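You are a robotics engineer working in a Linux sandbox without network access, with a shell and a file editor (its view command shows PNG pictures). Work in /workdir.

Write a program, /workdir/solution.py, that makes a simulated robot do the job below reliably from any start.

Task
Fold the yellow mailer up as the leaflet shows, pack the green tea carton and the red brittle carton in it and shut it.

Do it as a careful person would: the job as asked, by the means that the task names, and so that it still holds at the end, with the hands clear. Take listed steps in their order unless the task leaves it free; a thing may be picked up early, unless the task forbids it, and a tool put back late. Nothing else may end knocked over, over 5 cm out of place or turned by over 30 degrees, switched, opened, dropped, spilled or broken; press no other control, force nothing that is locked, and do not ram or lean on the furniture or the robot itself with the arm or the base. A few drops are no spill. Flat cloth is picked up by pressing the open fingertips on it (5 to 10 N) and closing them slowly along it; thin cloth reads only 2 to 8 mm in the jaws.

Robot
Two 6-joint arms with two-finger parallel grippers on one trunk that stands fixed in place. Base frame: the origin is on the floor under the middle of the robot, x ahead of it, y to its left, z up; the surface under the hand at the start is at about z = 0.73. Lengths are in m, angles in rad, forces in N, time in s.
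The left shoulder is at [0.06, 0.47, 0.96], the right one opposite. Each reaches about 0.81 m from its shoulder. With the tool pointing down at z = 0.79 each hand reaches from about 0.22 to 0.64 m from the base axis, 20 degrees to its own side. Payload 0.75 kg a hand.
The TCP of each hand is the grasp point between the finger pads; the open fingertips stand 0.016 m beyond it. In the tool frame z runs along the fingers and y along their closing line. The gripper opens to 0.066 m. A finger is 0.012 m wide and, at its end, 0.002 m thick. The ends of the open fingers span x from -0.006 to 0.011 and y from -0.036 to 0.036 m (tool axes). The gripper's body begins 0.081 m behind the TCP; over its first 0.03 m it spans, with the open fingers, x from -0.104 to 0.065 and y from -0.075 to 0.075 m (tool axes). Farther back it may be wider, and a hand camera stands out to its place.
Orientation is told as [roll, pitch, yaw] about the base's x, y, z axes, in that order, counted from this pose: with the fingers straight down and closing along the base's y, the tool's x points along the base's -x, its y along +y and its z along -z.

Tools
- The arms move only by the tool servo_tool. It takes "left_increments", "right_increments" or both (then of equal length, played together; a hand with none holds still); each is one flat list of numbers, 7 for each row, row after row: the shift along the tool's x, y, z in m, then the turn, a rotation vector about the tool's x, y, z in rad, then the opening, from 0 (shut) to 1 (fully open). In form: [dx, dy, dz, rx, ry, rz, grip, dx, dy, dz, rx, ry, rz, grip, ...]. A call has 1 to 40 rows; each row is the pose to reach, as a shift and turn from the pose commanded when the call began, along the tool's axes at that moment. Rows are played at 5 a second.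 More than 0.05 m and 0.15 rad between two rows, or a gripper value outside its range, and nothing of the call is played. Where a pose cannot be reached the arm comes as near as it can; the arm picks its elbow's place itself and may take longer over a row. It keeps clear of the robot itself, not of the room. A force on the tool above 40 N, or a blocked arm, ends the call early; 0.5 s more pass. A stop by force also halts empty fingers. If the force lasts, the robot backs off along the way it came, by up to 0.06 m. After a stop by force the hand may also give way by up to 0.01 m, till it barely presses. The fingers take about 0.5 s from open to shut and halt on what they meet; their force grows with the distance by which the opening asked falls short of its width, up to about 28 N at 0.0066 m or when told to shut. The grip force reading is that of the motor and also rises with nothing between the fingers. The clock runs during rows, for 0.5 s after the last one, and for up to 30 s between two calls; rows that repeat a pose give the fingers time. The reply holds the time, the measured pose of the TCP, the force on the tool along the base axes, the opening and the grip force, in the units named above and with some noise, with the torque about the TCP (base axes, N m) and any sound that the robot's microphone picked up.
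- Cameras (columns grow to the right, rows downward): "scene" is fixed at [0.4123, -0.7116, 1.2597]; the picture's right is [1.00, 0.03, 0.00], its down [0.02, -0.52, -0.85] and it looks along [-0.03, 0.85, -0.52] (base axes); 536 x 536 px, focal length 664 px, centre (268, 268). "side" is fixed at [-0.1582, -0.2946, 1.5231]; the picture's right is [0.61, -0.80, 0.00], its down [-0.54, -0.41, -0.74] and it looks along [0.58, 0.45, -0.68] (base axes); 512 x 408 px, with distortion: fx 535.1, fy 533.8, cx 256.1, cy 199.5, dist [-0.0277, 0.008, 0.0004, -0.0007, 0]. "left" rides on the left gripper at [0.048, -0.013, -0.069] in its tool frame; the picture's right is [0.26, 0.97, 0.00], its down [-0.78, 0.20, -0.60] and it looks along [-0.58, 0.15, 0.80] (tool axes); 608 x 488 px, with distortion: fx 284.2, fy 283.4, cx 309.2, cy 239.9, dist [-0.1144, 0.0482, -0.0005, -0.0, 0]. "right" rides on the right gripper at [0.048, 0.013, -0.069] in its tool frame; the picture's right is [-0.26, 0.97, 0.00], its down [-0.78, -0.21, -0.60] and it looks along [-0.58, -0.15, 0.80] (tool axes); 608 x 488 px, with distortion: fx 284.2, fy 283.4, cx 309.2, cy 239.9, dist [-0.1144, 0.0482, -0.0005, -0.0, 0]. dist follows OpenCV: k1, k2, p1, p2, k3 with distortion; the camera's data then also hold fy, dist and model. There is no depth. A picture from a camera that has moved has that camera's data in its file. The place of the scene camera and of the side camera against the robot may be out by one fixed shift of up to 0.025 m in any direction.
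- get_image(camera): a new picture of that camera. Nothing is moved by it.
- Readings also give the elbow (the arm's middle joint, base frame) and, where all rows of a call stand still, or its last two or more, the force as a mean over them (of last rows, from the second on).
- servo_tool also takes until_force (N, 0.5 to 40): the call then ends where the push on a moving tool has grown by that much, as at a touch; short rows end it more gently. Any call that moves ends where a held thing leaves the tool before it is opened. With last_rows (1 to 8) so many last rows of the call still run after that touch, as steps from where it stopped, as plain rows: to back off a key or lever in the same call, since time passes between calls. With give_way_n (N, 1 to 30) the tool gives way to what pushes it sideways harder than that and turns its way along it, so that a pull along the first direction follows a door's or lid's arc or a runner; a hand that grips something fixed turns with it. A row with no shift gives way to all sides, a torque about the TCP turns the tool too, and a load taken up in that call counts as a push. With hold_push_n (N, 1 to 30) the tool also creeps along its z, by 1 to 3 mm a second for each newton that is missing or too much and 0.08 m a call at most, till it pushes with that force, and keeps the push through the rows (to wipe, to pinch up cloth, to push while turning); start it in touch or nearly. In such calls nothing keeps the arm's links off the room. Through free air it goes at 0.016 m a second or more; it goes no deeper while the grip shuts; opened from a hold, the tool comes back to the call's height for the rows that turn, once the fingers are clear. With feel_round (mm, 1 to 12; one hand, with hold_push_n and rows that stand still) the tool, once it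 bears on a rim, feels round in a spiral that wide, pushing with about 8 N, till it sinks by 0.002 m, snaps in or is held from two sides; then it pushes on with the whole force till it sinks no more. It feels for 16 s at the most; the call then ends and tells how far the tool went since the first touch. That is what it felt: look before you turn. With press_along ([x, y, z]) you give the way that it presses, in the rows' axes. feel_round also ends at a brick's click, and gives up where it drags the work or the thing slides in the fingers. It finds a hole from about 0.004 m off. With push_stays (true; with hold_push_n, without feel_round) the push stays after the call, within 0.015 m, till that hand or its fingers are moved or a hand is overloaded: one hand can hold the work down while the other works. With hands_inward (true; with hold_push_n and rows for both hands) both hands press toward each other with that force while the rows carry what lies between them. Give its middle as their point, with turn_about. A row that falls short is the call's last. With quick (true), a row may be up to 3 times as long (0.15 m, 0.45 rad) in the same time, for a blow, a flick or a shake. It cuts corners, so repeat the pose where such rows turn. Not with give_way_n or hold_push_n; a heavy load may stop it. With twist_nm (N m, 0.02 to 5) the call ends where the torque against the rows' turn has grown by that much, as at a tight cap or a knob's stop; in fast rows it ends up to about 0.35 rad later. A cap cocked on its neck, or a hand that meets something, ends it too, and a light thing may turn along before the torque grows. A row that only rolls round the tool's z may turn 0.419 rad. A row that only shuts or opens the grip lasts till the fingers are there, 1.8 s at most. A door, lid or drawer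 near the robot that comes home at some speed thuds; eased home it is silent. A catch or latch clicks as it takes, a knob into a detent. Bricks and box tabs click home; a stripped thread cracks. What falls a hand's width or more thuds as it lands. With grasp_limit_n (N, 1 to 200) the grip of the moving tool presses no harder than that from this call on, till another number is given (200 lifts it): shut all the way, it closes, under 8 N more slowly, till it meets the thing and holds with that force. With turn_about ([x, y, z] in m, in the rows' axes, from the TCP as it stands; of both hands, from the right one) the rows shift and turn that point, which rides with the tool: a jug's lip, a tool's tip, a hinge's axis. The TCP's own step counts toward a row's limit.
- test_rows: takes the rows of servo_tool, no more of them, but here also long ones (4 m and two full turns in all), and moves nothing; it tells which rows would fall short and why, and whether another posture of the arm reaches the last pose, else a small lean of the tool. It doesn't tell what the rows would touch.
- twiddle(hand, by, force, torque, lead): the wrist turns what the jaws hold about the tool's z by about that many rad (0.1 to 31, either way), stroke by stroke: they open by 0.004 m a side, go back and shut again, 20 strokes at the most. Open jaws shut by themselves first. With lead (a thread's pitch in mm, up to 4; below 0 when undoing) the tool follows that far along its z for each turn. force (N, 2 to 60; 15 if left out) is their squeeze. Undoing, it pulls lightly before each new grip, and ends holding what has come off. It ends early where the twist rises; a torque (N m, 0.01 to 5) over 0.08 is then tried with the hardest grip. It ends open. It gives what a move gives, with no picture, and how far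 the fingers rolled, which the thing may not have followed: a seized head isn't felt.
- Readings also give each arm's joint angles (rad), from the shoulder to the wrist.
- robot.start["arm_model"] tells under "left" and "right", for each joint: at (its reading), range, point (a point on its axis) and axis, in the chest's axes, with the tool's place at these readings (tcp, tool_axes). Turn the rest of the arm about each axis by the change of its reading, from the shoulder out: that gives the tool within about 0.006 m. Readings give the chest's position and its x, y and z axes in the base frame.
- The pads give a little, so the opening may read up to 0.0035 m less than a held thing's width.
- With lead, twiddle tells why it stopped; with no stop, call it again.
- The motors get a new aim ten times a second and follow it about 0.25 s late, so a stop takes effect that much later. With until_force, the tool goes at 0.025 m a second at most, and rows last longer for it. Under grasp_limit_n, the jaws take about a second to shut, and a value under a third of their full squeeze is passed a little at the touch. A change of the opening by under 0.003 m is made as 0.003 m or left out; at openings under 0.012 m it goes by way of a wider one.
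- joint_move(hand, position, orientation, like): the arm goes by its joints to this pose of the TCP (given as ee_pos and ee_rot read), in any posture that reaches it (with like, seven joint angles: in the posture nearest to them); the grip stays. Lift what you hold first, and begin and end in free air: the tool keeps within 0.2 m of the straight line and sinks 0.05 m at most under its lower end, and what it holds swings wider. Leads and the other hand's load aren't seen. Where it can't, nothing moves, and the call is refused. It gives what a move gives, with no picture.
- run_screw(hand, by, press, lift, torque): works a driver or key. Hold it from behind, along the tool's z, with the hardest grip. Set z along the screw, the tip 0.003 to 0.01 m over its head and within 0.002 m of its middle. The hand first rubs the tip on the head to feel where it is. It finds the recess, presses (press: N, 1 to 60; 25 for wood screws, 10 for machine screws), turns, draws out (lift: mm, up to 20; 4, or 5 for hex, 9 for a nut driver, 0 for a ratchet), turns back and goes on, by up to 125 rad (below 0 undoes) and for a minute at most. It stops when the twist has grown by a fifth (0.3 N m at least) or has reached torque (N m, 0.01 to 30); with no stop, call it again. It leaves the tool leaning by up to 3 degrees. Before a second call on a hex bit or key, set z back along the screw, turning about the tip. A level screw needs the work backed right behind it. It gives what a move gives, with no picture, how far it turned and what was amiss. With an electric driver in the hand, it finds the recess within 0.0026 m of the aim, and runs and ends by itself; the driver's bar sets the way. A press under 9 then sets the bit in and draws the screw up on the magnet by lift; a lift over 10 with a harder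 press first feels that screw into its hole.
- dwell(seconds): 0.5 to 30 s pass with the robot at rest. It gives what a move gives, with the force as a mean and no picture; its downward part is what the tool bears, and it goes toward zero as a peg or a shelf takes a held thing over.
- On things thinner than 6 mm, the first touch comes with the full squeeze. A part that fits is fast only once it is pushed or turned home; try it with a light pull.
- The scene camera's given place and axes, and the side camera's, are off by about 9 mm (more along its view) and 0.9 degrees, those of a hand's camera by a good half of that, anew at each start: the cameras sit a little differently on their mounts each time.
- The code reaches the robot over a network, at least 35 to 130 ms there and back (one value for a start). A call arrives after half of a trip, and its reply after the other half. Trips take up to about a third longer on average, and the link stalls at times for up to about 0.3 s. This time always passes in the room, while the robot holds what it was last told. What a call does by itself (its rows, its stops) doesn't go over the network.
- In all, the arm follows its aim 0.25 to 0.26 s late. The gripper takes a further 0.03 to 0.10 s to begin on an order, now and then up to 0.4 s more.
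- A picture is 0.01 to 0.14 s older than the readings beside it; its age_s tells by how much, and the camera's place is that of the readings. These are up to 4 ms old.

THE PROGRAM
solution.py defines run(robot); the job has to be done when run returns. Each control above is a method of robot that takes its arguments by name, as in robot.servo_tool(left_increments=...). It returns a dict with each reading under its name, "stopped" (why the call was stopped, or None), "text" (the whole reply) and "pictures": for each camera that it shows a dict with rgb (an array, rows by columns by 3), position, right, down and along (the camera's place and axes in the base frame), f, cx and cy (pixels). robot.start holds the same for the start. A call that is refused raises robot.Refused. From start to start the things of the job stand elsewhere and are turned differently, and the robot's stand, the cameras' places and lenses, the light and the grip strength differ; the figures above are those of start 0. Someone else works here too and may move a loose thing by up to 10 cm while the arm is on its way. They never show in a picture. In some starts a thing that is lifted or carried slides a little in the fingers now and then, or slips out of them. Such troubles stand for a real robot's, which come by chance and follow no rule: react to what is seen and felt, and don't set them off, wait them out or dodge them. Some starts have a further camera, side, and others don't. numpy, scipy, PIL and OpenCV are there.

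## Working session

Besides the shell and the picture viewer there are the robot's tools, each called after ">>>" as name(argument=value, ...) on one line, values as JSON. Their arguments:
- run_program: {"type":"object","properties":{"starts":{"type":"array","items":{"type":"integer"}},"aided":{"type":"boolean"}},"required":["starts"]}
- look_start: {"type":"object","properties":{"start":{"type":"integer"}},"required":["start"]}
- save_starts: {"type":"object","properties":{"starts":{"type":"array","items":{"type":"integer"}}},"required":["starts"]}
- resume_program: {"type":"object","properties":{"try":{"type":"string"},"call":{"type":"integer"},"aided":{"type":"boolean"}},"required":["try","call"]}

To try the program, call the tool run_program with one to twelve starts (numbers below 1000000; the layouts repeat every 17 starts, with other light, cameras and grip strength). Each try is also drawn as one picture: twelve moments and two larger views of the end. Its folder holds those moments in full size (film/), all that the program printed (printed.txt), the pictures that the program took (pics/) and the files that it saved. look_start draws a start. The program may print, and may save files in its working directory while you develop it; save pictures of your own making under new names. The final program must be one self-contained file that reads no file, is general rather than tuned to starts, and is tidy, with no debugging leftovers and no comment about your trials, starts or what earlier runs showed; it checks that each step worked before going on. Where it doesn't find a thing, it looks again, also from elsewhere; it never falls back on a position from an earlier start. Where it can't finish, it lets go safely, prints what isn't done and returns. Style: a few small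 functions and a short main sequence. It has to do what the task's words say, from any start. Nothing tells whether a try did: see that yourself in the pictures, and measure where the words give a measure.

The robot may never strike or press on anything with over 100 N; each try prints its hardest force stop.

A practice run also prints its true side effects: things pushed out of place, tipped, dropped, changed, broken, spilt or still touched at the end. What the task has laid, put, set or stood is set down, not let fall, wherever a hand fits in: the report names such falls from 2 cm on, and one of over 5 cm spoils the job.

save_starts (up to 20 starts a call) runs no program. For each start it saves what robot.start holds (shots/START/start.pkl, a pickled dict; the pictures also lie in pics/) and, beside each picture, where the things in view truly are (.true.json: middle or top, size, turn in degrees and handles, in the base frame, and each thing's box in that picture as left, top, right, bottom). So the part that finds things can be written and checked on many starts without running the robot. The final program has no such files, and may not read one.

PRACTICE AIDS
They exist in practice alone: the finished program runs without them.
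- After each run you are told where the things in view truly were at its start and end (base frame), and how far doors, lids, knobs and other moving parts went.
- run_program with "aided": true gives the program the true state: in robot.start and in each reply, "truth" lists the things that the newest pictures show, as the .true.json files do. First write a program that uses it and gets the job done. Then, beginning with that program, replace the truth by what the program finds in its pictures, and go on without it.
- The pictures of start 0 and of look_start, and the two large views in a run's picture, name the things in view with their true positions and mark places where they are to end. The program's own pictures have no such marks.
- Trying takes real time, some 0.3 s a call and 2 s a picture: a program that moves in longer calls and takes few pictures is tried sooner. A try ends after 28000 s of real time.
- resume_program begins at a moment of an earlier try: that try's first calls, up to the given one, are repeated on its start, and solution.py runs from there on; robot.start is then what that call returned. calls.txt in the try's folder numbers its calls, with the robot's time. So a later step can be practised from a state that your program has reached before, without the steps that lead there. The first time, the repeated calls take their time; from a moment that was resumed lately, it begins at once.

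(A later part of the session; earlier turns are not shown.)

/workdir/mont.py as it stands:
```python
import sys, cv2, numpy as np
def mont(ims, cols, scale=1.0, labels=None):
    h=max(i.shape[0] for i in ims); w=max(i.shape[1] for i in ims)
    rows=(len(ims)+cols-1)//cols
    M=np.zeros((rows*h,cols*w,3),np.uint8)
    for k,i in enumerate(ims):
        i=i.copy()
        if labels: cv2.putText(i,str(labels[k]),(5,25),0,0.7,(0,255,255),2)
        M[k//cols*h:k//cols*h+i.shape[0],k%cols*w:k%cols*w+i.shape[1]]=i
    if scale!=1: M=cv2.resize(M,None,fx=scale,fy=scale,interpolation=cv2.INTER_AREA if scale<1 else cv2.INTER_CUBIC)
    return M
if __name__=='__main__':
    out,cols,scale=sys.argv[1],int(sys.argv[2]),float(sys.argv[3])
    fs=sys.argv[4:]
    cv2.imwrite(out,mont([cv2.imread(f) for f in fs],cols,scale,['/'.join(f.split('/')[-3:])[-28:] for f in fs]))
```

```bash
cd /workdir && cat sim.py t1.py t2.py mk last
```

```text
"Own rough replica of the cell, for designing motions."
import sys, pickle, numpy as np, mujoco, cv2
sys.path.insert(0, '/workdir/src')
from kin import *
from geo import start as load_start, truth as load_truth
from mont import mont
TH = 2.6
def rect(x0, x1, y0, y1): return [(x0, y0), (x1, y0), (x1, y1), (x0, y1)]
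def sym(P): return P + [(x, -y) for x, y in P]
PAN = {'base': (None, None, None, 0, rect(-56.5, 56.5, -93.2, 93.2)),
       'front wall': ('base', (-56.5, 0), (0, 1, 0), 180, rect(-121, -56.5, -90, 90)),
       'back wall': ('base', (56.5, 0), (0, -1, 0), 180, rect(56.5, 121.5, -90, 90)),
       'lid': ('back wall', (121.5, 0), (0, -1, 0), 164, rect(121.5, 231.4, -82, 82)),
       'tuck flap': ('lid', (231.4, 0), (0, -1, 0), 155, sym([(231.4, 77.5), (269, 77.5), (279.5, 74.7), (287.2, 67), (290, 56.5)]))}
for side, s in (('left', 1), ('right', -1)):
    f = lambda P, m=1: [(m*x, s*y) for x, y in P]; ear = [(60, 90), (60, 138), (63, 142), (104, 142), (117, 117), (119, 90)]
    PAN[side+' front ear'] = ('front wall', (0, s*90), (s, 0, 0), 59, f(ear, -1))
    PAN[side+' back ear'] = ('back wall', (0, s*90), (s, 0, 0), 59, f(ear))
    PAN[side+' outer wall'] = ('base', (0, s*93.2), (s, 0, 0), 113, f(rect(-57.5, 57.5, 93.2, 158.3)))
    PAN[side+' wall top'] = (side+' outer wall', (0, s*158.3), (s, 0, 0), 108, f(rect(-53.8, 53.8, 158.3, 165)))
    PAN[side+' inner wall'] = (side+' wall top', (0, s*165), (s, 0, 0), 108, f([(-53.8, 165), (53.8, 165), (51, 228.4), (-51, 228.4)]))
    PAN[side+' lid wing'] = ('lid', (0, s*82), (s, 0, 0), 99, f([(124.6, 82), (127.5, 95), (134.6, 108), (147.8, 122), (170, 138), (205, 138), (224, 83)]))
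KP = np.array([100, 265, 227, 40, 80, 20.]); FR = np.array([.006, .011, .007, .003, .002, .004]); BI = np.array([0, -.007, .002, 0, 0, 0])
S = lambda v: ' '.join(f'{x:.6g}' for x in np.ravel(v))
def quat(R): return np.roll(Rot.from_matrix(R).as_quat(), 1)
FINGER = [(x, y, 16-h) for x, y, h in [(-1.7, 0, 0), (8.7, 0, 0), (-1.7, 2, 0), (8.7, 2, 0), (-28, 4.6, 60), (28.5, 4.6, 58), (-26, 24, 52), (26, 24, 52), (-28, 25.5, 62), (28.5, 25.5, 62),
          (-20, 6, 82), (20, 6, 82), (-20, 25.5, 82), (20, 25.5, 82), (-20, 6, 97), (20, 6, 97), (-20, 25.5, 97), (20, 25.5, 97)]]
def build(st, th, kc, mu, M=None):
    A = []; W = []; ACT = []; EQ = []; EX = []
    def panel(n):
        par, o, ax, L, P = PAN[n]; V = [(x, y, z) for x, y in P for z in (0, TH)]
        A.append(f'<mesh name="{n}" vertex="{S(np.array(V)/1000)}"/>'); k = kc*L/1000*57.3
        if par: j = f'<joint name="{n}" pos="{S(np.r_[o, TH/2]/1000)}" axis="{S(ax)}" stiffness="{3*k}" damping="{k*0.03}" armature="2e-5" range="-1.5 3.1"/>'; pq = ''
        else: j = '<freejoint name="base"/>'; pq = f'pos="{S(M[:3, 3])}" quat="{S(quat(M[:3, :3]))}"'
        return f'<body name="{n}" {pq}>{j}<geom name="{n}" type="mesh" mesh="{n}" density="173" friction="0.38" rgba="0.9 0.72 0.2 1"/>' + ''.join(panel(c) for c in PAN if PAN[c][0] == n) + '</body>'
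    W.append(panel('base'))
    for side, s in (('left', 1), ('right', -1)):
        EX += [(side+' outer wall', side+' inner wall')]
        EQ.append(f'<connect name="{side} tab" site1="{side} tab" site2="{side} slot" active="false" solref="0.01 1"/>')
        W[0] = W[0].replace(f'<geom name="{side} inner wall"', f'<site name="{side} tab" pos="0 {s*.2284} .0013"/><geom name="{side} inner wall"').replace('<geom name="base"', f'<site name="{side} slot" pos="0 {s*.0865} .003"/><geom name="base"')
    for n, size, m, col in (('green tea carton', (.0525, .022, .0095), .045, '0.1 0.5 0.3'), ('red brittle carton', (.055, .021, .0085), .075, '0.7 0.1 0.1')):
        t = th[n]; W.append(f'<body name="{n}" pos="{S([*t["centre"][:2], .73+size[2]])}" quat="{S(quat(exp([0, 0, np.radians(t["yaw"])])))}"><freejoint name="{n}"/><geom name="{n}" type="box" size="{S(size)}" mass="{m}" friction="0.38" rgba="{col} 1"/></body>')
    for f in (1, -1): A.append(f'<mesh name="finger{f}" vertex="{S(np.array(FINGER)*[1, f, 1]/1000)}"/>')
    for h in ('left', 'right'):
        k = Kin(st, h); x = ''; ct = 2 if h == 'left' else 4; col = '0.35 0.35 0.5 1' if h == 'left' else '0.5 0.35 0.35 1'
        G = lambda n, t: f'<geom name="{h} {n}" {t} rgba="{col}" friction="{mu}" priority="1" mass="0.02" contype="{ct}" conaffinity="{7-ct}"/>'
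        cap = lambda n, a, b, r: G(n, f'type="capsule" fromto="{S(a)} {S(b)}" size="{r}"')
        box = lambda n, x0, x1, y0, y1, h0, h1: G(n, f'type="box" pos="{S(np.array([x0+x1, y0+y1, 32-h0-h1])/2000)}" size="{S(np.array([x1-x0, y1-y0, h1-h0])/2000)}"')
        for i in range(6):
            x += f'<body name="{h}{i}" gravcomp="1"><inertial pos="{S(k.pt[min(i+1, 5)])}" mass="{[.8, .6, .3, .3, .15, .3][i]}" diaginertia=".001 .001 .001"/><joint name="{h}{i}" pos="{S(k.pt[i])}" axis="{S(k.ax[i])}" ref="{k.at[i]}" frictionloss="{FR[i]*KP[i]}" damping="{KP[i]*0.09}" armature="{KP[i]*0.002}" solreffriction="0.004 1" solimpfriction="0.99 0.999 0.001"/>'
            ACT.append(f'<position name="{h}{i}" joint="{h}{i}" kp="{KP[i]}"/>')
            if i == 1: x += cap('upper', k.pt[1], k.pt[2], .03)
            if i == 3: x += cap('fore', k.pt[2], k.pt[4], .03)
        sy = -13 if h == 'left' else 13
        x += f'<body name="{h} tool" pos="{S(k.T0[:3, 3])}" quat="{S(quat(k.T0[:3, :3]))}" gravcomp="1">' + box('rail', -28, 28, -75, 75, 97, 115) + box('motor', -35, 15, -20, 20, 115, 200) + box('block', -112, -35, -22, 22, 113, 155) + box('cam', 28, 65, sy-12, sy+12, 85, 110)
        for f in (1, -1): x += f'<body name="{h} f{f}" gravcomp="1"><joint name="{h} f{f}" type="slide" axis="0 {f} 0" range="0 0.033" damping="30" armature="0.3"/>' + G(f'finger{f}', f'type="mesh" mesh="finger{f}"') + '</body>'
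        EQ.append(f'<joint joint1="{h} f1" joint2="{h} f-1" solref="0.004 1" solimp="0.99 0.999 0.001"/>'); EX.append((f'{h} f1', f'{h} f-1'))
        ACT.append(f'<position name="{h} grip" joint="{h} f1" kp="17000" forcerange="-56 56"/>')
        W.append(x + '</body>'*7)
    return f'''<mujoco><compiler angle="radian"/><option timestep="0.002" integrator="implicitfast" cone="elliptic" impratio="20"/>
<default><geom solref="0.004 1" solimp="0.98 0.995 0.001"/></default><asset>{"".join(A)}</asset>
<worldbody><geom name="table" type="plane" pos="0 0 0.73" size="2 2 .1" friction="0.38" rgba="0.45 0.3 0.22 1"/><geom name="shelf" type="box" pos="0.02 0 0.815" size="0.14 0.6 0.018" rgba=".3 .3 .3 1"/>{"".join(W)}</worldbody>
<contact>{"".join(f'<exclude body1="{a}" body2="{b}"/>' for a, b in EX)}</contact><equality>{"".join(EQ)}</equality><actuator>{"".join(ACT)}</actuator></mujoco>'''
class Refused(Exception): pass
class Robot:
    Refused = Refused
    def __init__(s, n=9, kc=0.018, mu=1.0, yld=23.5, place=None):
        st = load_start(n); th = load_truth(n); t = th['yellow mailer']; s.yld = np.radians(yld)
        place = place or (*t['centre'][:2], t['yaw']+90)
        s.m = m = mujoco.MjModel.from_xml_string(build(st, th, kc, mu, pose([*place[:2], .73], exp([0, 0, np.radians(place[2])])))); s.d = d = mujoco.MjData(m)
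        s.kin = {h: Kin(st, h) for h in ('left', 'right')}; s.names = [n for n in PAN if n != 'base']
        s.ci = np.array([m.joint(n).qposadr[0] for n in s.names]); s.qi = {h: np.array([m.joint(f'{h}{i}').qposadr[0] for i in range(6)]) for h in s.kin}
        s.ai = {h: m.actuator(h+'0').id for h in s.kin}; s.cmd = {}; s.aim = {}; s.f = {}; s.g = {}; s.gf = {}
        for h, k in s.kin.items():
            s.aim[h] = k.at.copy(); s.f[h] = k.at.copy(); s.cmd[h] = k.T0; s.g[h] = 1.; s.gf[h] = 1.
            d.joint(h+' f1').qpos = d.joint(h+' f-1').qpos = .033
        s.rest = np.zeros((2, len(s.ci))); s.frames = []; s.every = None; s.hits = {}; s.views = [(-150, 35), (-90, 5), (180, 10)]; s.calls = 0
        s.step(0.3); s.start = dict(st, **s.reply())
    def step(s, dt):
        m, d = s.m, s.d
        for _ in range(round(dt/0.01)):
            for h in s.kin:
                s.f[h] += (s.aim[h]-s.f[h])*0.08; d.ctrl[s.ai[h]:s.ai[h]+6] = s.f[h]-BI
                s.gf[h] += np.clip(s.g[h]-s.gf[h], -.02, .02); d.ctrl[s.ai[h]+6] = s.gf[h]*.033 - (.003 if s.gf[h] < 1e-6 else 0)
            q = d.qpos[s.ci]; s.rest = np.clip(s.rest, q-[[s.yld], [.0105]], q+[[s.yld], [.0105]]); m.qpos_spring[s.ci] = (s.rest[0]+2*s.rest[1])/3
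            mujoco.mj_step(m, d, 5)
            for h in s.kin:
                e = m.equality(h+' tab').id
                if not d.eq_active[e] and np.linalg.norm(d.site(h+' tab').xpos-d.site(h+' slot').xpos) < .0015: d.eq_active[e] = 1; print('   click', h)
        f = np.zeros(6)
        for i, (a, b) in enumerate(d.contact.geom):
            na, nb = m.geom(a).name, m.geom(b).name; arm = [n.split()[-1] in ('upper', 'fore', 'rail', 'motor', 'block', 'cam', 'finger1', 'finger-1') for n in (na, nb)]
            if any(arm): mujoco.mj_contactForce(m, d, i, f); key = f'{na}/{nb}'; s.hits[key] = max(s.hits.get(key, 0), f[0])
        if s.every and d.time >= s.next: s.snap(); s.next = d.time + s.every - 1e-6
    def film(s, every): s.every = every; s.next = s.d.time
    def snap(s): s.frames.append((s.d.time, s.d.qpos.copy()))
    def T(s, n): b = s.d.body(n); return pose(b.xpos, b.xmat.reshape(3, 3))
    def angles(s): return dict(zip(s.names, np.degrees(s.d.qpos[s.ci])))
    def reply(s):
        d = s.d; r = dict(t=d.time, stopped=None, text='')
        for h, k in s.kin.items():
            q = d.qpos[s.qi[h]]; T = k.fk(q); r[h+'_ee_pos'] = T[:3, 3]; r[h+'_ee_rot'] = to_rpy(T[:3, :3]); r[h+'_joint angles'] = np.insert(q, 2, 0)
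            r[h+'_width'] = float(2*d.joint(h+' f1').qpos[0]); r[h+'_finger_force'] = abs(d.actuator(h+' grip').force[0])/2
            r[h+'_contact_force'] = (-np.linalg.pinv(k.jac(q).T) @ (KP*(s.f[h]-BI-q)))[:3].round(1)
        def ent(n, name, c):
            T = s.T(n); return dict(name=name, centre=(T @ np.r_[c, 1])[:3], yaw=np.degrees(np.arctan2(T[1, 0], T[0, 0])), tilt=np.degrees(np.arccos(min(1, T[2, 2]))))
        r['truth'] = [ent('base', 'yellow mailer', [0, 0, .0013])] + [ent(n, n, [0, 0, 0]) for n in ('green tea carton', 'red brittle carton')]
        r['truth'][0]['yaw'] -= 90
        r['truth'] += [dict(name='yellow mailer '+n, now=a) for n, a in s.angles().items()]
        return r
    def servo_tool(s, left_increments=None, right_increments=None, grasp_limit_n=None, **kw):
        R = {h: np.reshape(r, (-1, 7)) for h, r in (('left', left_increments), ('right', right_increments)) if r is not None}; s.calls += 1
        for h, r in R.items():
            if len(r) > 40: raise Refused('rows')
            P = [np.eye(4)] + [pose(x[:3], exp(x[3:6])) for x in r]
            for a, b in zip(P, P[1:]):
                e = diff(a, b); roll = np.linalg.norm((inv(a) @ b)[:2, 2]) < 1e-4 and np.linalg.norm(e[:3]) < 1e-4
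                if np.linalg.norm(e[:3]) > .05 or np.linalg.norm(e[3:]) > (.419 if roll else .15): raise Refused(f'step {e}')
            if grasp_limit_n: s.m.actuator(h+' grip').forcerange = np.array([-2, 2])*min(28, grasp_limit_n)
        C = dict(s.cmd)
        for i in range(len(next(iter(R.values())))):
            Q = {}
            for h, r in R.items():
                s.cmd[h] = C[h] @ pose(r[i, :3], exp(r[i, 3:6])); Q[h], e = s.kin[h].ik(s.cmd[h], s.aim[h]); s.g[h] = r[i, 6]
                if e > 1e-3: print('   SHORT', h, i, e)
            for w in (.5, 1):
                for h in R: s.aim[h] = s.aim[h] + (Q[h]-s.aim[h])*w
                s.step(.1)
        for _ in range(6): s.step(.1)
        return s.reply()
    def dwell(s, seconds): s.step(seconds); return s.reply()
    def get_image(s, camera): return dict(pictures={camera: s.start['pictures'][camera]}, truth=s.reply()['truth'], text='')
    def dump(s):
        return pickle.dumps((s.d.qpos.copy(), s.d.qvel.copy(), s.d.time, s.d.eq_active.copy(), s.rest, s.m.actuator_forcerange.copy(), s.cmd, s.aim, s.f, s.g, s.gf))
    def load(s, x):
        s.d.qpos[:], s.d.qvel[:], s.d.time, s.d.eq_active[:], s.rest, s.m.actuator_forcerange[:], s.cmd, s.aim, s.f, s.g, s.gf = pickle.loads(x); mujoco.mj_forward(s.m, s.d); s.start = dict(s.start, **s.reply())
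    def render(s, qpos, az, el, n=300, span=0.26, centre=(0, 0, 0.09)):
        m = s.m; d = mujoco.MjData(m); d.qpos[:] = qpos; mujoco.mj_kinematics(m, d); az, el = np.radians([az, el])
        u = np.array([np.cos(az)*np.cos(el), np.sin(az)*np.cos(el), np.sin(el)]); r = np.array([-np.sin(az), np.cos(az), 0]); up = np.cross(u, r)
        c = d.body('base').xpos*[1, 1, 0] + [0, 0, .73] + centre; Z = np.full((n, n), -9.); im = np.full((n, n, 3), (60, 75, 105), 'u1'); ID = np.zeros((n, n), int); k = 0
        Y, X = np.mgrid[:n, :n]
        for g in range(2, m.ngeom):
            V, F = hull(m, g); P = (V @ d.geom_xmat[g].reshape(3, 3).T + d.geom_xpos[g] - c) @ np.c_[r, -up, u]*(n/2/span) + [n/2, n/2, 0]
            for f in F:
                p = P[f]; nn = np.cross(p[1]-p[0], p[2]-p[0]); nn /= np.linalg.norm(nn)+1e-12
                if nn[2] > -1e-3: continue
                x0, y0 = np.clip(p[:, :2].min(0), 0, n).astype(int); x1, y1 = np.clip(p[:, :2].max(0)+2, 0, n).astype(int)
                if x1 <= x0 or y1 <= y0: continue
                mk = np.zeros((y1-y0, x1-x0), 'u1'); cv2.fillConvexPoly(mk, ((p[:, :2]-[x0, y0])*16).astype('i4'), 1, shift=4); sl = np.s_[y0:y1, x0:x1]
                z = np.clip(p[0, 2] - (nn[0]*(X[sl]-p[0, 0]) + nn[1]*(Y[sl]-p[0, 1]))/nn[2], p[:, 2].min(), p[:, 2].max())/1000; w = (mk > 0) & (z > Z[sl])
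                Z[sl][w] = z[w]; ID[sl][w] = g; im[sl][w] = 255*m.geom_rgba[g, 2::-1]*(0.55+0.45*abs(nn @ [.35, .55, .76]))
        im[(ID != np.roll(ID, 1, 0)) | (ID != np.roll(ID, 1, 1))] //= 2
        return im
    def sheet(s, out='v/s.png', views=None, cols=6, n=300, k=12, **kw):
        fr = s.frames if len(s.frames) <= k else [s.frames[i] for i in np.linspace(0, len(s.frames)-1, k).astype(int)]; views = views or s.views; ims = []; lab = []
        for a in range(0, len(fr), cols):
            for v in views:
                row = fr[a:a+cols]; ims += [s.render(q, *v, n=n, **kw) for t, q in row] + [np.zeros((n, n, 3), 'u1')]*(cols-len(row)); lab += [f'{t:.1f}' for t, q in row] + ['']*(cols-len(row))
        cv2.imwrite('/workdir/'+out, mont(ims, cols, 1, lab))
_H = {}
def hull(m, g):
    from scipy.spatial import ConvexHull
    if g not in _H:
        t, z = m.geom_type[g], m.geom_size[g]
        if t == 7: i = m.geom_dataid[g]; V = m.mesh_vert[m.mesh_vertadr[i]:][:m.mesh_vertnum[i]].astype(float)
        elif t == 6: V = np.array([(a, b, c) for a in (-1, 1) for b in (-1, 1) for c in (-1, 1)])*z
        else: V = np.array([(z[0]*np.cos(a), z[0]*np.sin(a), c*(z[1]+z[0]*.7)) for a in np.arange(8)*np.pi/4 for c in (-1, 1)])
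        H = ConvexHull(V); F = [f if np.cross(V[f[1]]-V[f[0]], V[f[2]]-V[f[0]]) @ e[:3] > 0 else f[::-1] for f, e in zip(H.simplices, H.equations)]; _H[g] = V, F
    return _H[g]
if __name__ == '__main__':
    import time; t = time.time(); r = Robot(); print(time.time()-t); r.step(3); print(time.time()-t, r.d.ncon); r.snap(); r.sheet(cols=1, n=400, span=.4); print(time.time()-t, r.reply()['truth'][:4])
import sim
for f in 'a_geom b_arm dev x1'.split(): exec(open(f'/workdir/p/{f}.py').read())
r = sim.Robot(9); cell = Cell(Spy(r)); use_truth(cell); M = cell.place
try: lid_test(cell); r.film(1); lid_test2(cell)
finally: r.sheet(views=[(-170, 25), (90, 10)], span=.3, centre=(.06, 0, .09)); print({k: round(float(v), 1) for k, v in r.hits.items()})
import sim
for f in 'a_geom b_arm dev'.split(): exec(open(f'/workdir/p/{f}.py').read())
r = sim.Robot(9, place=(0.36, 0.10, 0)); cell = Cell(Spy(r)); use_truth(cell); M = cell.place
for side in SIDES:
  a = cell.arms[side]; a.limits[:, 5] = [-9, 9]
  for tip in ((0, 90, 15), (0, 90, 110), (0, 230, 0)):
    for az in (-90, -70):
      for spin in (0, 180):
        s = ''
        for lean in (0, 15, 30, 45, 60, 75):
            try: q = a.posture(key(side, M, tip, az, lean, spin).pose); q[5] = (q[5]+np.pi) % (2*np.pi)-np.pi; s += ' |%4.0f%4.0f%5.0f' % tuple(np.degrees(q[3:]))
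            except Trouble: s += ' |      -      '
        print(f'{side:5} {str(tip):13} {az} {spin:3}', s)
#!/bin/bash
cd /workdir; cat src/kin.py src/flatfit.py src/base2.py src/mot.py "$@" > solution.py; python3 -m py_compile solution.py; date
#!/bin/bash
cd /workdir; date; R=$(ls -d runs/* | tail -1); echo $R; python3 mont.py v/a.png ${2:-3} ${3:-1} $(ls $R/pics/*.png | tail -${1:-3})
```

```bash
cd /workdir && cat src/kin.py src/flatfit.py src/base2.py src/mot.py geo.py mont.py flat.py
```

```text
import numpy as np, cv2, pickle, time
from scipy.spatial.transform import Rotation as Rot
np.set_printoptions(precision=4, suppress=True, linewidth=200)
R0 = np.diag([-1., 1., -1.])
def rpy(r, p, y): return Rot.from_euler('xyz', [r, p, y]).as_matrix() @ R0
def to_rpy(R): return Rot.from_matrix(R @ R0).as_euler('xyz')
def exp(v): return cv2.Rodrigues(np.asarray(v, float))[0]
def log(R): return Rot.from_matrix(R).as_rotvec()
def pose(p, R):
    T = np.eye(4); T[:3, :3] = R; T[:3, 3] = p; return T
def inv(T): return pose(-T[:3, :3].T @ T[:3, 3], T[:3, :3].T)
def diff(A, B): return np.r_[A[:3, 3]-B[:3, 3], log(A[:3, :3] @ B[:3, :3].T)]
J6 = [0, 1, 3, 4, 5, 6]
class Kin:
    def __init__(s, start, h):
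        m = start['arm_model'][h]; c = np.array(start['chest position'])
        s.at = np.array(m['at'])[J6]; s.range = np.array(m['range'])[J6]
        s.pt = np.array(m['point'])[J6] + [0, 0, 0.96]; s.ax = np.array(m['axis'])[J6]
        s.ax /= np.linalg.norm(s.ax, axis=1)[:, None]
        s.T0 = pose(np.array(m['tcp']) + [0, 0, 0.96], Rot.from_matrix(np.array(m['tool_axes']).T).as_matrix())
    def chain(s, q):
        T = np.eye(4); P = []; A = []
        for k in range(6):
            P.append(T[:3, :3] @ s.pt[k] + T[:3, 3]); A.append(T[:3, :3] @ s.ax[k])
            R = exp(s.ax[k]*(q[k]-s.at[k])); T = T @ pose(s.pt[k]-R @ s.pt[k], R)
        return T @ s.T0, np.array(P), np.array(A)
    def fk(s, q): return s.chain(q)[0]
    def jac(s, q):
        T, P, A = s.chain(q); return np.r_[np.cross(A, T[:3, 3]-P).T, A.T]
    def ik(s, T, q):
        q = np.array(q, float)
        for _ in range(60):
            e = diff(T, s.fk(q))
            if np.abs(e).max() < 1e-6: break
            J = s.jac(q); d = np.linalg.solve(J.T @ J + 1e-5*np.eye(6), J.T @ e)
            q = np.clip(q + d*min(1, 0.3/np.abs(d).max()), s.range[:, 0], s.range[:, 1])
        return q, np.abs(diff(T, s.fk(q))).max()
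def Rc(c): return np.array([c['right'],c['down'],c['along']])
from scipy.ndimage import map_coordinates, gaussian_filter1d
TH=0.0026
half=[(-110.5,0),(-112,5.3),(-115.8,9.1),(-121,10.5),(-121,90),(-119,90),(-117,117),(-104,142),(-63,142),(-60,138),(-60,91),(-57.5,91),(-57.5,158.3),(-53.8,158.3),(-51,228.4),(51,228.4),(53.8,158.3),(57.5,158.3),(57.5,91),(60,91),(60,138),(63,142),(104,142),(117,117),(119,90),(121.5,90),(121.5,82),(124.6,82),(127.5,95),(134.6,108),(147.8,122),(170,138),(205,138),(224,83),(231.4,83),(231.4,77.5),(269,77.5),(279.5,74.7),(287.2,67),(290,56.5),(290,0)]
slot=[(18,84.3),(41.3,84.3),(41.3,89.2),(18,89.2)]
def segs(half,slot):
    S=[(half[i],half[i+1]) for i in range(len(half)-1)]
    for i in range(4):
        a,b=slot[i],slot[(i+1)%4]; S+=[(a,b),((-b[0],b[1]),(-a[0],a[1]))]
    return S
def samples(S,step=4):
    P=[];N=[];I=[]
    for k,(a,b) in enumerate(S):
        a=np.array(a,float);b=np.array(b,float);L=np.linalg.norm(b-a)
        if L<5: continue
        n=max(1,int(L/step)); t=(b-a)/L
        for s in (np.arange(n)+.5)/n:
            p=a+t*(1.5+s*(L-3))
            for m in (1,-1): P.append([p[0],p[1]*m]);N.append([-t[1],t[0]*m]);I.append((k,s))
    return np.array(P)/1000,np.array(N),np.array(I)
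def campose(c): return pose(c['position'],Rot.from_matrix(Rc(c).T).as_matrix())
def pj(c,X):
    u=X[:,:2]/np.maximum(X[:,2:],1e-3); r2=np.minimum((u**2).sum(1),5); d=np.array(c.get('dist',np.zeros(5)))
    f=1+d[0]*r2+d[1]*r2**2
    xx=u[:,0]*f+2*d[2]*u[:,0]*u[:,1]+d[3]*(r2+2*u[:,0]**2); yy=u[:,1]*f+d[2]*(r2+2*u[:,1]**2)+2*d[3]*u[:,0]*u[:,1]
    return np.c_[xx*c['f']+c['cx'],yy*c.get('fy',c['f'])+c['cy']]
def fit(c,C,P,N,ranges=(45,35,25,18,12,8,5,3,2,2)):
    "C: camera pose in mailer frame"
    rgb=c['rgb'].astype('f'); Y=rgb[...,1]-rgb[...,2]; Y=cv2.GaussianBlur(Y,(0,0),0.6)
    B=cv2.GaussianBlur(rgb,(0,0),1.0); wood=(B[...,0]-B[...,1])/(B.sum(2)+10); yl=(B[...,1]-B[...,2])/(B.sum(2)+10)
    H,W=Y.shape; C0=C.copy()
    for rg in ranges:
        face=((C[:2,3]-P)*N).sum(1)>0
        X=np.c_[P,np.where(face,0.0,TH)]; T3=np.c_[N[:,1],-N[:,0],0*N[:,0]]; N3=np.c_[N,0*N[:,0]]
        tc=lambda X,C=C:(X-C[:3,3])@C[:3,:3]
        Xc=tc(X); u=pj(c,Xc); t=pj(c,tc(X+T3*1e-4))-u; nn=pj(c,tc(X+N3*1e-4))-u
        n=np.c_[t[:,1],-t[:,0]]/(np.linalg.norm(t,axis=1)[:,None]+1e-12); n*=np.sign((n*nn).sum(1))[:,None]
        ok=(Xc[:,2]>0.02)&(u[:,0]>3)&(u[:,0]<W-4)&(u[:,1]>3)&(u[:,1]<H-4)
        s=np.arange(-rg-3,rg+3.01,0.5); U=u[:,None]+s[None,:,None]*n[:,None]
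        g=lambda I:cv2.remap(I,U[...,0].astype('f'),U[...,1].astype('f'),cv2.INTER_LINEAR,borderMode=cv2.BORDER_REPLICATE)
        pr=g(Y); d=np.zeros_like(pr); d[:,2:-2]=pr[:,:-4]-pr[:,4:]
        w=g(wood); y=g(yl); good=np.zeros_like(pr); good[:,6:-6]=(y[:,:-12]>0.18)&(w[:,12:]>0.06)
        sc=d*good*np.exp(-0.5*(s/(rg*0.8))**2); k=np.clip(sc.argmax(1),1,len(s)-2); i=np.arange(len(k))
        ok&=(sc[i,k]>3)&(d[i,k]>0.15*pr[i,np.maximum(k-6,0)])
        a,b,e=d[i,k-1],d[i,k],d[i,k+1]; off=s[k]+0.5*np.clip(0.5*(a-e)/np.minimum(a-2*b+e,-1e-3),-1,1)
        J=np.stack([((pj(c,tc(X,C@pose(v[:3],exp(v[3:]))))-u)*n).sum(1)/1e-5 for v in np.eye(6)*1e-5],1)[ok]
        r=off[ok]; x=np.zeros(6); pri=np.diag(1/np.array([.01]*3+[.05]*3)**2)
        D=inv(C)@C0; x0=np.r_[D[:3,3],log(D[:3,:3])]; sig=max(rg/5,0.4)
        for _ in range(8):
            w=1/(1+((r-J@x)/sig)**2)/sig**2/4; A=(J.T*w)@J+pri; x=np.linalg.solve(A,(J.T*w)@r+pri@x0)
        C=C@pose(x[:3],exp(x[3:]))
    res=np.full(len(P),np.nan); res[ok]=r-J@x
    return C,res,(nn*n).sum(1)*10,A,u
def setcam(c,C):
    c=dict(c); c['position']=C[:3,3]; c['right'],c['down'],c['along']=C[:3,:3].T; return c
from scipy.optimize import least_squares
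HANDS = ('left', 'right')
def planar(x, y, a, z=0.73): return pose([x, y, z], exp([0, 0, a]))
class Bot:
    def __init__(s, robot):
        s.r = robot; s.last = robot.start
        s.kin = {h: Kin(robot.start, h) for h in HANDS}
        s.cmd = {h: s.read(h) for h in HANDS}
        s.grip = {h: min(1., robot.start[h+'_width']/0.066) for h in HANDS}
        s.off = {h: np.zeros(6) for h in HANDS}
        s.mount = {h: inv(s.read(h)) @ campose(robot.start['pictures'][h]) for h in HANDS}
        s.log = [('start', robot.start)]; s.n = 0
    def read(s, h): return pose(s.last[h+'_ee_pos'], rpy(*s.last[h+'_ee_rot']))
    def q(s, h): return s.kin[h].ik(s.read(h), np.array(s.last[h+'_joint angles'])[J6])[0]
    def true(s, h): return s.kin[h].fk(s.q(h) + s.off[h])
    def play(s, paths, grips={}, **kw):
        "paths: hand -> list of commanded poses"
        n = max(len(p) for p in paths.values())
        for a in range(0, n, 40):
            arg = {}
            for h, P in paths.items():
                rows = []; g = grips.get(h, s.grip[h])
                for k in range(a, min(n, a+40)):
                    T = P[min(k, len(P)-1)]; D = inv(s.cmd[h]) @ T
                    gg = g[min(k, len(g)-1)] if np.ndim(g) else g
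                    rows += [*D[:3, 3], *log(D[:3, :3]), gg]
                arg[h+'_increments'] = [float(x) for x in rows]; s.cmd[h] = T; s.grip[h] = gg
            s.last = s.r.servo_tool(**arg, **kw); s.n += 1
            s.log.append(('play', dict(s.cmd), s.last))
            if s.last['stopped']: print('STOPPED', s.n, s.last['stopped'])
            extra = [l for l in s.last['text'].split('\n') if not l.startswith(('t:', 'left_', 'right_', 'chest', 'left joints', 'right joints'))]
            if extra: print('TEXT', s.n, extra)
    def qcmd(s, h): return s.kin[h].ik(s.cmd[h], s.q(h))[0]
    def jpath(s, h, T, v=0.035, w=0.12):
        k = s.kin[h]; q0 = s.qcmd(h); q = q0 + s.off[h]
        for Tk in line(k.fk(q), T, 0.03, 0.1): q, e = k.ik(Tk, q)
        assert e < 1e-4, (h, 'unreachable', q, e)
        q1 = q - s.off[h]
        for n in range(1, 100):
            P = [k.fk(q0 + (q1-q0)*i/n) for i in range(n+1)]
            d = np.array([diff(a, b) for a, b in zip(P, P[1:])])
            if np.linalg.norm(d[:, :3], axis=1).max() < v and np.linalg.norm(d[:, 3:], axis=1).max() < w: return P[1:]
    def pic(s, c):
        r = s.r.get_image(camera=c); s.n += 1; s.log.append(('pic', c, r, s.last)); return r['pictures'][c]
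    def save(s):
        pickle.dump(s.log, open('log.pkl', 'wb'))
    def state(s, name):
        d = {k: v for k, v in s.__dict__.items() if k not in ('r', 'log', 'kin')}; d['kin'] = {h: s.kin[h].__dict__ for h in HANDS}
        pickle.dump(d, open(name+'.state', 'wb')); print('STATE', name, 'at call', s.n)
def resume(robot, path):
    b = Bot.__new__(Bot); b.__dict__.update(pickle.load(open(path, 'rb'))); b.r = robot; b.log = []
    for h in HANDS:
        k = Kin.__new__(Kin); k.__dict__.update(b.kin[h]); b.kin[h] = k
    return b
def line(A, B, v, w):
    d = diff(B, A); n = int(max(1, np.ceil(np.linalg.norm(d[:3])/v), np.ceil(np.linalg.norm(d[3:])/w)))
    return [pose(A[:3, 3] + d[:3]*k/n, exp(d[3:]*k/n) @ A[:3, :3]) for k in range(1, n+1)]
def calibrate(b, M):
    P, N, _ = samples(segs(half, slot)); obs = []; m0 = dict(b.mount); M0 = M.copy()
    views = [(0.02, 0.13, 0.20, 0.45, 0.1, 0.0), (0.0, 0.12, 0.10, 0.6, 0.0, -1.1), (0.04, 0.13, 0.09, 0.7, 0.1, 0.9),
             (-0.02, 0.15, 0.12, 0.25, -0.2, -0.4), (0.06, 0.12, 0.08, 0.75, 0.3, 0.1)]
    for x, y, z, lean, pitch, spin in views:
        paths = {}
        for h, sg in zip(HANDS, (1, -1)):
            R = rpy(-sg*lean, pitch, 0) @ exp([0, 0, -sg*spin])
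            paths[h] = b.jpath(h, pose(M[:3, 3] + [x, sg*y, z], R))
        n = max(map(len, paths.values()))
        b.play({h: p + [p[-1]]*(n+1-len(p)) for h, p in paths.items()})
        for h in HANDS:
            c = b.pic(h); C, res, _, A, _ = fit(c, inv(M) @ b.true(h) @ b.mount[h], P, N)
            cov = np.linalg.inv(A) + np.diag(np.r_[[.0004]*3, [.002]*3]**2)
            obs.append((h, b.q(h), C, np.linalg.cholesky(np.linalg.inv(cov)).T))
        sd = np.r_[np.tile(np.r_[.015, .015, .015, .05, .04, .05, [.004, .004, .009], [.008]*3], 2), .02, .02, .002, .05]
        def unpack(y):
            x = y*sd
            for i, h in enumerate(HANDS):
                b.off[h] = x[12*i:12*i+6]; b.mount[h] = m0[h] @ pose(x[12*i+6:12*i+9], exp(x[12*i+9:12*i+12]))
            return M0 @ pose(x[24:27], exp([0, 0, x[27]]))
        def resid(y):
            M = unpack(y); r = [y]
            for h, q, C, W in obs:
                D = inv(M @ C) @ b.kin[h].fk(q + b.off[h]) @ b.mount[h]; r.append(W @ np.r_[D[:3, 3], log(D[:3, :3])])
            return np.concatenate(r)
        o = least_squares(resid, np.zeros(28), loss='soft_l1', f_scale=2); M = unpack(o.x)
    print('cal', o.cost, (o.x*sd*1000).round(1))
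    b.M = M
def truth(r, name): return ([t for t in r['truth'] if t['name'] == name] + [None])[0]
def show(r):
    out = {t['name'][14:]: t['now'] for t in r['truth'] if 'now' in t}
    m = truth(r, 'yellow mailer')
    print('   T', m and (m['centre'], m['yaw'], m['tilt']), ', '.join(f'{k} {v:.0f}' for k, v in sorted(out.items()) if abs(v) > 0.5), '| n', len(out))
FR = np.array([.006, .011, .007, .003, .002, .004]); BI = np.array([0, -.007, .002, 0, 0, 0])
def mm(*p): return np.array(p, float)/1000
def tip(g=0, f=0): return np.array([0.003, f*(g*0.033+0.0005), 0.016])
def aim(az, lean, spin=0):
    "tool leaning so that the fingers point toward azimuth az (deg); spin 0: jaws in the leaning plane, lower finger is -y"
    return exp([0, 0, np.radians(az-90)]) @ exp([np.radians(lean), 0, 0]) @ R0 @ exp([0, 0, np.radians(spin)])
def at(b, p, R, t): return b.M @ pose(np.array(p) - R @ t, R)
KP = np.array([100, 265, 227, 40, 80, 20.])
def follow(b, paths, grips={}, hold=0, push={}, **kw):
    out = {}
    if not hasattr(b, 'lead'): b.lead = {}; b.des = {}
    for h, P in paths.items():
        k = b.kin[h]; q = b.des.get(h, b.q(h) + b.off[h]); lead = b.lead.get(h, np.zeros(6)); out[h] = []
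        for T in P:
            q1, e = k.ik(T, q); assert e < 1e-4, (h, 'unreachable', q1, e)
            lead = np.clip(lead + 3*(q1-q), -FR, FR); q = q1
            dq = k.jac(q)[:3].T @ (b.M[:3, :3] @ push[h]) / KP if h in push else 0
            out[h].append(k.fk(q - b.off[h] + lead + BI + dq))
        out[h] += out[h][-1:]*hold
        b.des[h] = q; b.lead[h] = lead
    b.play(out, grips, **kw)
def des(b, h): return b.kin[h].fk(b.des[h]) if h in getattr(b, 'des', {}) else b.true(h)
def move(b, h, T, g=None, v=0.025, w=0.1, F=None, **kw):
    follow(b, {h: line(des(b, h), T, v, w)}, {} if g is None else {h: g}, push={} if F is None else {h: np.array(F, float)}, **kw)
def rep(b, h, t, label=''):
    p = (inv(b.M) @ b.true(h) @ np.r_[t, 1])[:3]*1000; d = (inv(b.M) @ des(b, h) @ np.r_[t, 1])[:3]*1000
    print(b.n, f'{time.time()-T00:.0f}s', label, h, 'tip', p.round(1), 'err', (p-d).round(1), 'F', b.last[h+'_contact_force'], end=''); show(b.last)
T00 = time.time()
def ang(b, *names):
    out = []
    for n in names:
        t = truth(b.last, 'yellow mailer '+n); out.append(t['now'] if t else np.nan)
    return np.array(out)
def wid(b, h): return b.last[h+'_width']/0.066
import numpy as np, cv2, pickle, json, glob
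np.set_printoptions(precision=4, suppress=True, linewidth=200)
def K(c): return np.array([[c['f'],0,c['cx']],[0,c.get('fy',c['f']),c['cy']],[0,0,1.]])
def Rc(c): return np.array([c['right'],c['down'],c['along']])
def ray(c,uv):
    u=cv2.undistortPoints(np.array(uv,float).reshape(-1,1,2),K(c),np.array(c.get('dist',np.zeros(5)),float)).reshape(-1,2)
    return np.c_[u,np.ones(len(u))]@Rc(c)
def onz(c,uv,z):
    d=ray(c,uv); p=np.array(c['position']); return p+d*((z-p[2])/d[:,2])[:,None]
def proj(c,P):
    X=(np.array(P,float).reshape(-1,3)-c['position'])@Rc(c).T
    return cv2.projectPoints(X,np.zeros(3),np.zeros(3),K(c),np.array(c.get('dist',np.zeros(5)),float))[0].reshape(-1,2)
def start(i): return pickle.load(open(f'/workdir/shots/{i}/start.pkl','rb'))
def truth(i):
    th={}
    for f in glob.glob(f'/workdir/shots/{i}/pics/*.true.json'):
        for t in json.load(open(f))['things']: th[t['name']]=t
    return th
def mframe(m):
    a=np.radians(m['yaw']+90); T=np.eye(4); T[:2,:2]=[[np.cos(a),-np.sin(a)],[np.sin(a),np.cos(a)]]; T[:3,3]=[*m['centre'][:2],0.73]; return T
def ortho(c,M,s=3,z=0.0028,x=(-140,310),y=(-250,250)):
    X,Y=np.meshgrid(np.arange(x[0]*s,x[1]*s)/s/1000,np.arange(y[1]*s,y[0]*s,-1)/s/1000)
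    P=np.c_[X.ravel(),Y.ravel(),np.full(X.size,z),np.ones(X.size)]@M.T
    C=(P[:,:3]-c['position'])@Rc(c).T
    u=C[:,:2]/np.maximum(C[:,2:],1e-3); r2=np.minimum((u**2).sum(1),4); d=np.array(c.get('dist',np.zeros(5)))
    f=1+d[0]*r2+d[1]*r2**2
    xx=u[:,0]*f+2*d[2]*u[:,0]*u[:,1]+d[3]*(r2+2*u[:,0]**2); yy=u[:,1]*f+d[2]*(r2+2*u[:,1]**2)+2*d[3]*u[:,0]*u[:,1]
    return cv2.remap(c['rgb'],(xx*c['f']+c['cx']).reshape(X.shape).astype('f'),(yy*c.get('fy',c['f'])+c['cy']).reshape(X.shape).astype('f'),cv2.INTER_CUBIC)
def grid(im,s=3,x=(-140,310),y=(-250,250),step=20):
    im=im.copy()
    for a in range((x[0]//step+1)*step,x[1],step):
        for b in range((y[0]//step+1)*step,y[1],step):
            cv2.circle(im,(int((a-x[0])*s),int((y[1]-b)*s)),1,(255,255,255),-1)
        cv2.putText(im,str(a),(int((a-x[0])*s)-12,12),0,0.4,(255,255,255))
    for b in range((y[0]//step+1)*step,y[1],step): cv2.putText(im,str(b),(0,int((y[1]-b)*s)+4),0,0.4,(255,255,255))
    return im
import sys, cv2, numpy as np
def mont(ims, cols, scale=1.0, labels=None):
    h=max(i.shape[0] for i in ims); w=max(i.shape[1] for i in ims)
    rows=(len(ims)+cols-1)//cols
    M=np.zeros((rows*h,cols*w,3),np.uint8)
    for k,i in enumerate(ims):
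        i=i.copy()
        if labels: cv2.putText(i,str(labels[k]),(5,25),0,0.7,(0,255,255),2)
        M[k//cols*h:k//cols*h+i.shape[0],k%cols*w:k%cols*w+i.shape[1]]=i
    if scale!=1: M=cv2.resize(M,None,fx=scale,fy=scale,interpolation=cv2.INTER_AREA if scale<1 else cv2.INTER_CUBIC)
    return M
if __name__=='__main__':
    out,cols,scale=sys.argv[1],int(sys.argv[2]),float(sys.argv[3])
    fs=sys.argv[4:]
    cv2.imwrite(out,mont([cv2.imread(f) for f in fs],cols,scale,['/'.join(f.split('/')[-3:])[-28:] for f in fs]))
exec(open('/workdir/src/kin.py').read())
from geo import *
from scipy.ndimage import map_coordinates, gaussian_filter1d
TH=0.0026
half=[(-110.5,0),(-112,5.3),(-115.8,9.1),(-121,10.5),(-121,90),(-119,90),(-117,117),(-104,142),(-63,142),(-60,138),(-60,91),(-57.5,91),(-57.5,158.3),(-53.8,158.3),(-51,228.4),(51,228.4),(53.8,158.3),(57.5,158.3),(57.5,91),(60,91),(60,138),(63,142),(104,142),(117,117),(119,90),(121.5,90),(121.5,82),(124.6,82),(127.5,95),(134.6,108),(147.8,122),(170,138),(205,138),(224,83),(231.4,83),(231.4,77.5),(269,77.5),(279.5,74.7),(287.2,67),(290,56.5),(290,0)]
slot=[(18,84.3),(41.3,84.3),(41.3,89.2),(18,89.2)]
def segs(half,slot):
    S=[(half[i],half[i+1]) for i in range(len(half)-1)]
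    for i in range(4):
        a,b=slot[i],slot[(i+1)%4]; S+=[(a,b),((-b[0],b[1]),(-a[0],a[1]))]
    return S
def samples(S,step=4):
    P=[];N=[];I=[]
    for k,(a,b) in enumerate(S):
        a=np.array(a,float);b=np.array(b,float);L=np.linalg.norm(b-a)
        if L<5: continue
        n=max(1,int(L/step)); t=(b-a)/L
        for s in (np.arange(n)+.5)/n:
            p=a+t*(1.5+s*(L-3))
            for m in (1,-1): P.append([p[0],p[1]*m]);N.append([-t[1],t[0]*m]);I.append((k,s))
    return np.array(P)/1000,np.array(N),np.array(I)
def campose(c): return pose(c['position'],Rot.from_matrix(Rc(c).T).as_matrix())
def pj(c,X):
    u=X[:,:2]/np.maximum(X[:,2:],1e-3); r2=np.minimum((u**2).sum(1),5); d=np.array(c.get('dist',np.zeros(5)))
    f=1+d[0]*r2+d[1]*r2**2
    xx=u[:,0]*f+2*d[2]*u[:,0]*u[:,1]+d[3]*(r2+2*u[:,0]**2); yy=u[:,1]*f+d[2]*(r2+2*u[:,1]**2)+2*d[3]*u[:,0]*u[:,1]
    return np.c_[xx*c['f']+c['cx'],yy*c.get('fy',c['f'])+c['cy']]
def fit(c,C,P,N,ranges=(45,35,25,18,12,8,5,3,2,2)):
    "C: camera pose in mailer frame"
    rgb=c['rgb'].astype('f'); Y=rgb[...,1]-rgb[...,2]; Y=cv2.GaussianBlur(Y,(0,0),0.6)
    B=cv2.GaussianBlur(rgb,(0,0),1.0); wood=(B[...,0]-B[...,1])/(B.sum(2)+10); yl=(B[...,1]-B[...,2])/(B.sum(2)+10)
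    H,W=Y.shape; C0=C.copy()
    for rg in ranges:
        face=((C[:2,3]-P)*N).sum(1)>0
        X=np.c_[P,np.where(face,0.0,TH)]; T3=np.c_[N[:,1],-N[:,0],0*N[:,0]]; N3=np.c_[N,0*N[:,0]]
        tc=lambda X,C=C:(X-C[:3,3])@C[:3,:3]
        Xc=tc(X); u=pj(c,Xc); t=pj(c,tc(X+T3*1e-4))-u; nn=pj(c,tc(X+N3*1e-4))-u
        n=np.c_[t[:,1],-t[:,0]]/(np.linalg.norm(t,axis=1)[:,None]+1e-12); n*=np.sign((n*nn).sum(1))[:,None]
        ok=(Xc[:,2]>0.02)&(u[:,0]>3)&(u[:,0]<W-4)&(u[:,1]>3)&(u[:,1]<H-4)
        s=np.arange(-rg-3,rg+3.01,0.5); U=u[:,None]+s[None,:,None]*n[:,None]
        g=lambda I:cv2.remap(I,U[...,0].astype('f'),U[...,1].astype('f'),cv2.INTER_LINEAR,borderMode=cv2.BORDER_REPLICATE)
        pr=g(Y); d=np.zeros_like(pr); d[:,2:-2]=pr[:,:-4]-pr[:,4:]
        w=g(wood); y=g(yl); good=np.zeros_like(pr); good[:,6:-6]=(y[:,:-12]>0.18)&(w[:,12:]>0.06)
        sc=d*good*np.exp(-0.5*(s/(rg*0.8))**2); k=np.clip(sc.argmax(1),1,len(s)-2); i=np.arange(len(k))
        ok&=(sc[i,k]>3)&(d[i,k]>0.15*pr[i,np.maximum(k-6,0)])
        a,b,e=d[i,k-1],d[i,k],d[i,k+1]; off=s[k]+0.5*np.clip(0.5*(a-e)/np.minimum(a-2*b+e,-1e-3),-1,1)
        J=np.stack([((pj(c,tc(X,C@pose(v[:3],exp(v[3:]))))-u)*n).sum(1)/1e-5 for v in np.eye(6)*1e-5],1)[ok]
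        r=off[ok]; x=np.zeros(6); pri=np.diag(1/np.array([.01]*3+[.05]*3)**2)
        D=inv(C)@C0; x0=np.r_[D[:3,3],log(D[:3,:3])]; sig=max(rg/5,0.4)
        for _ in range(8):
            w=1/(1+((r-J@x)/sig)**2)/sig**2/4; A=(J.T*w)@J+pri; x=np.linalg.solve(A,(J.T*w)@r+pri@x0)
        C=C@pose(x[:3],exp(x[3:]))
    res=np.full(len(P),np.nan); res[ok]=r-J@x
    return C,res,(nn*n).sum(1)*10,A,u
def setcam(c,C):
    c=dict(c); c['position']=C[:3,3]; c['right'],c['down'],c['along']=C[:3,:3].T; return c
```

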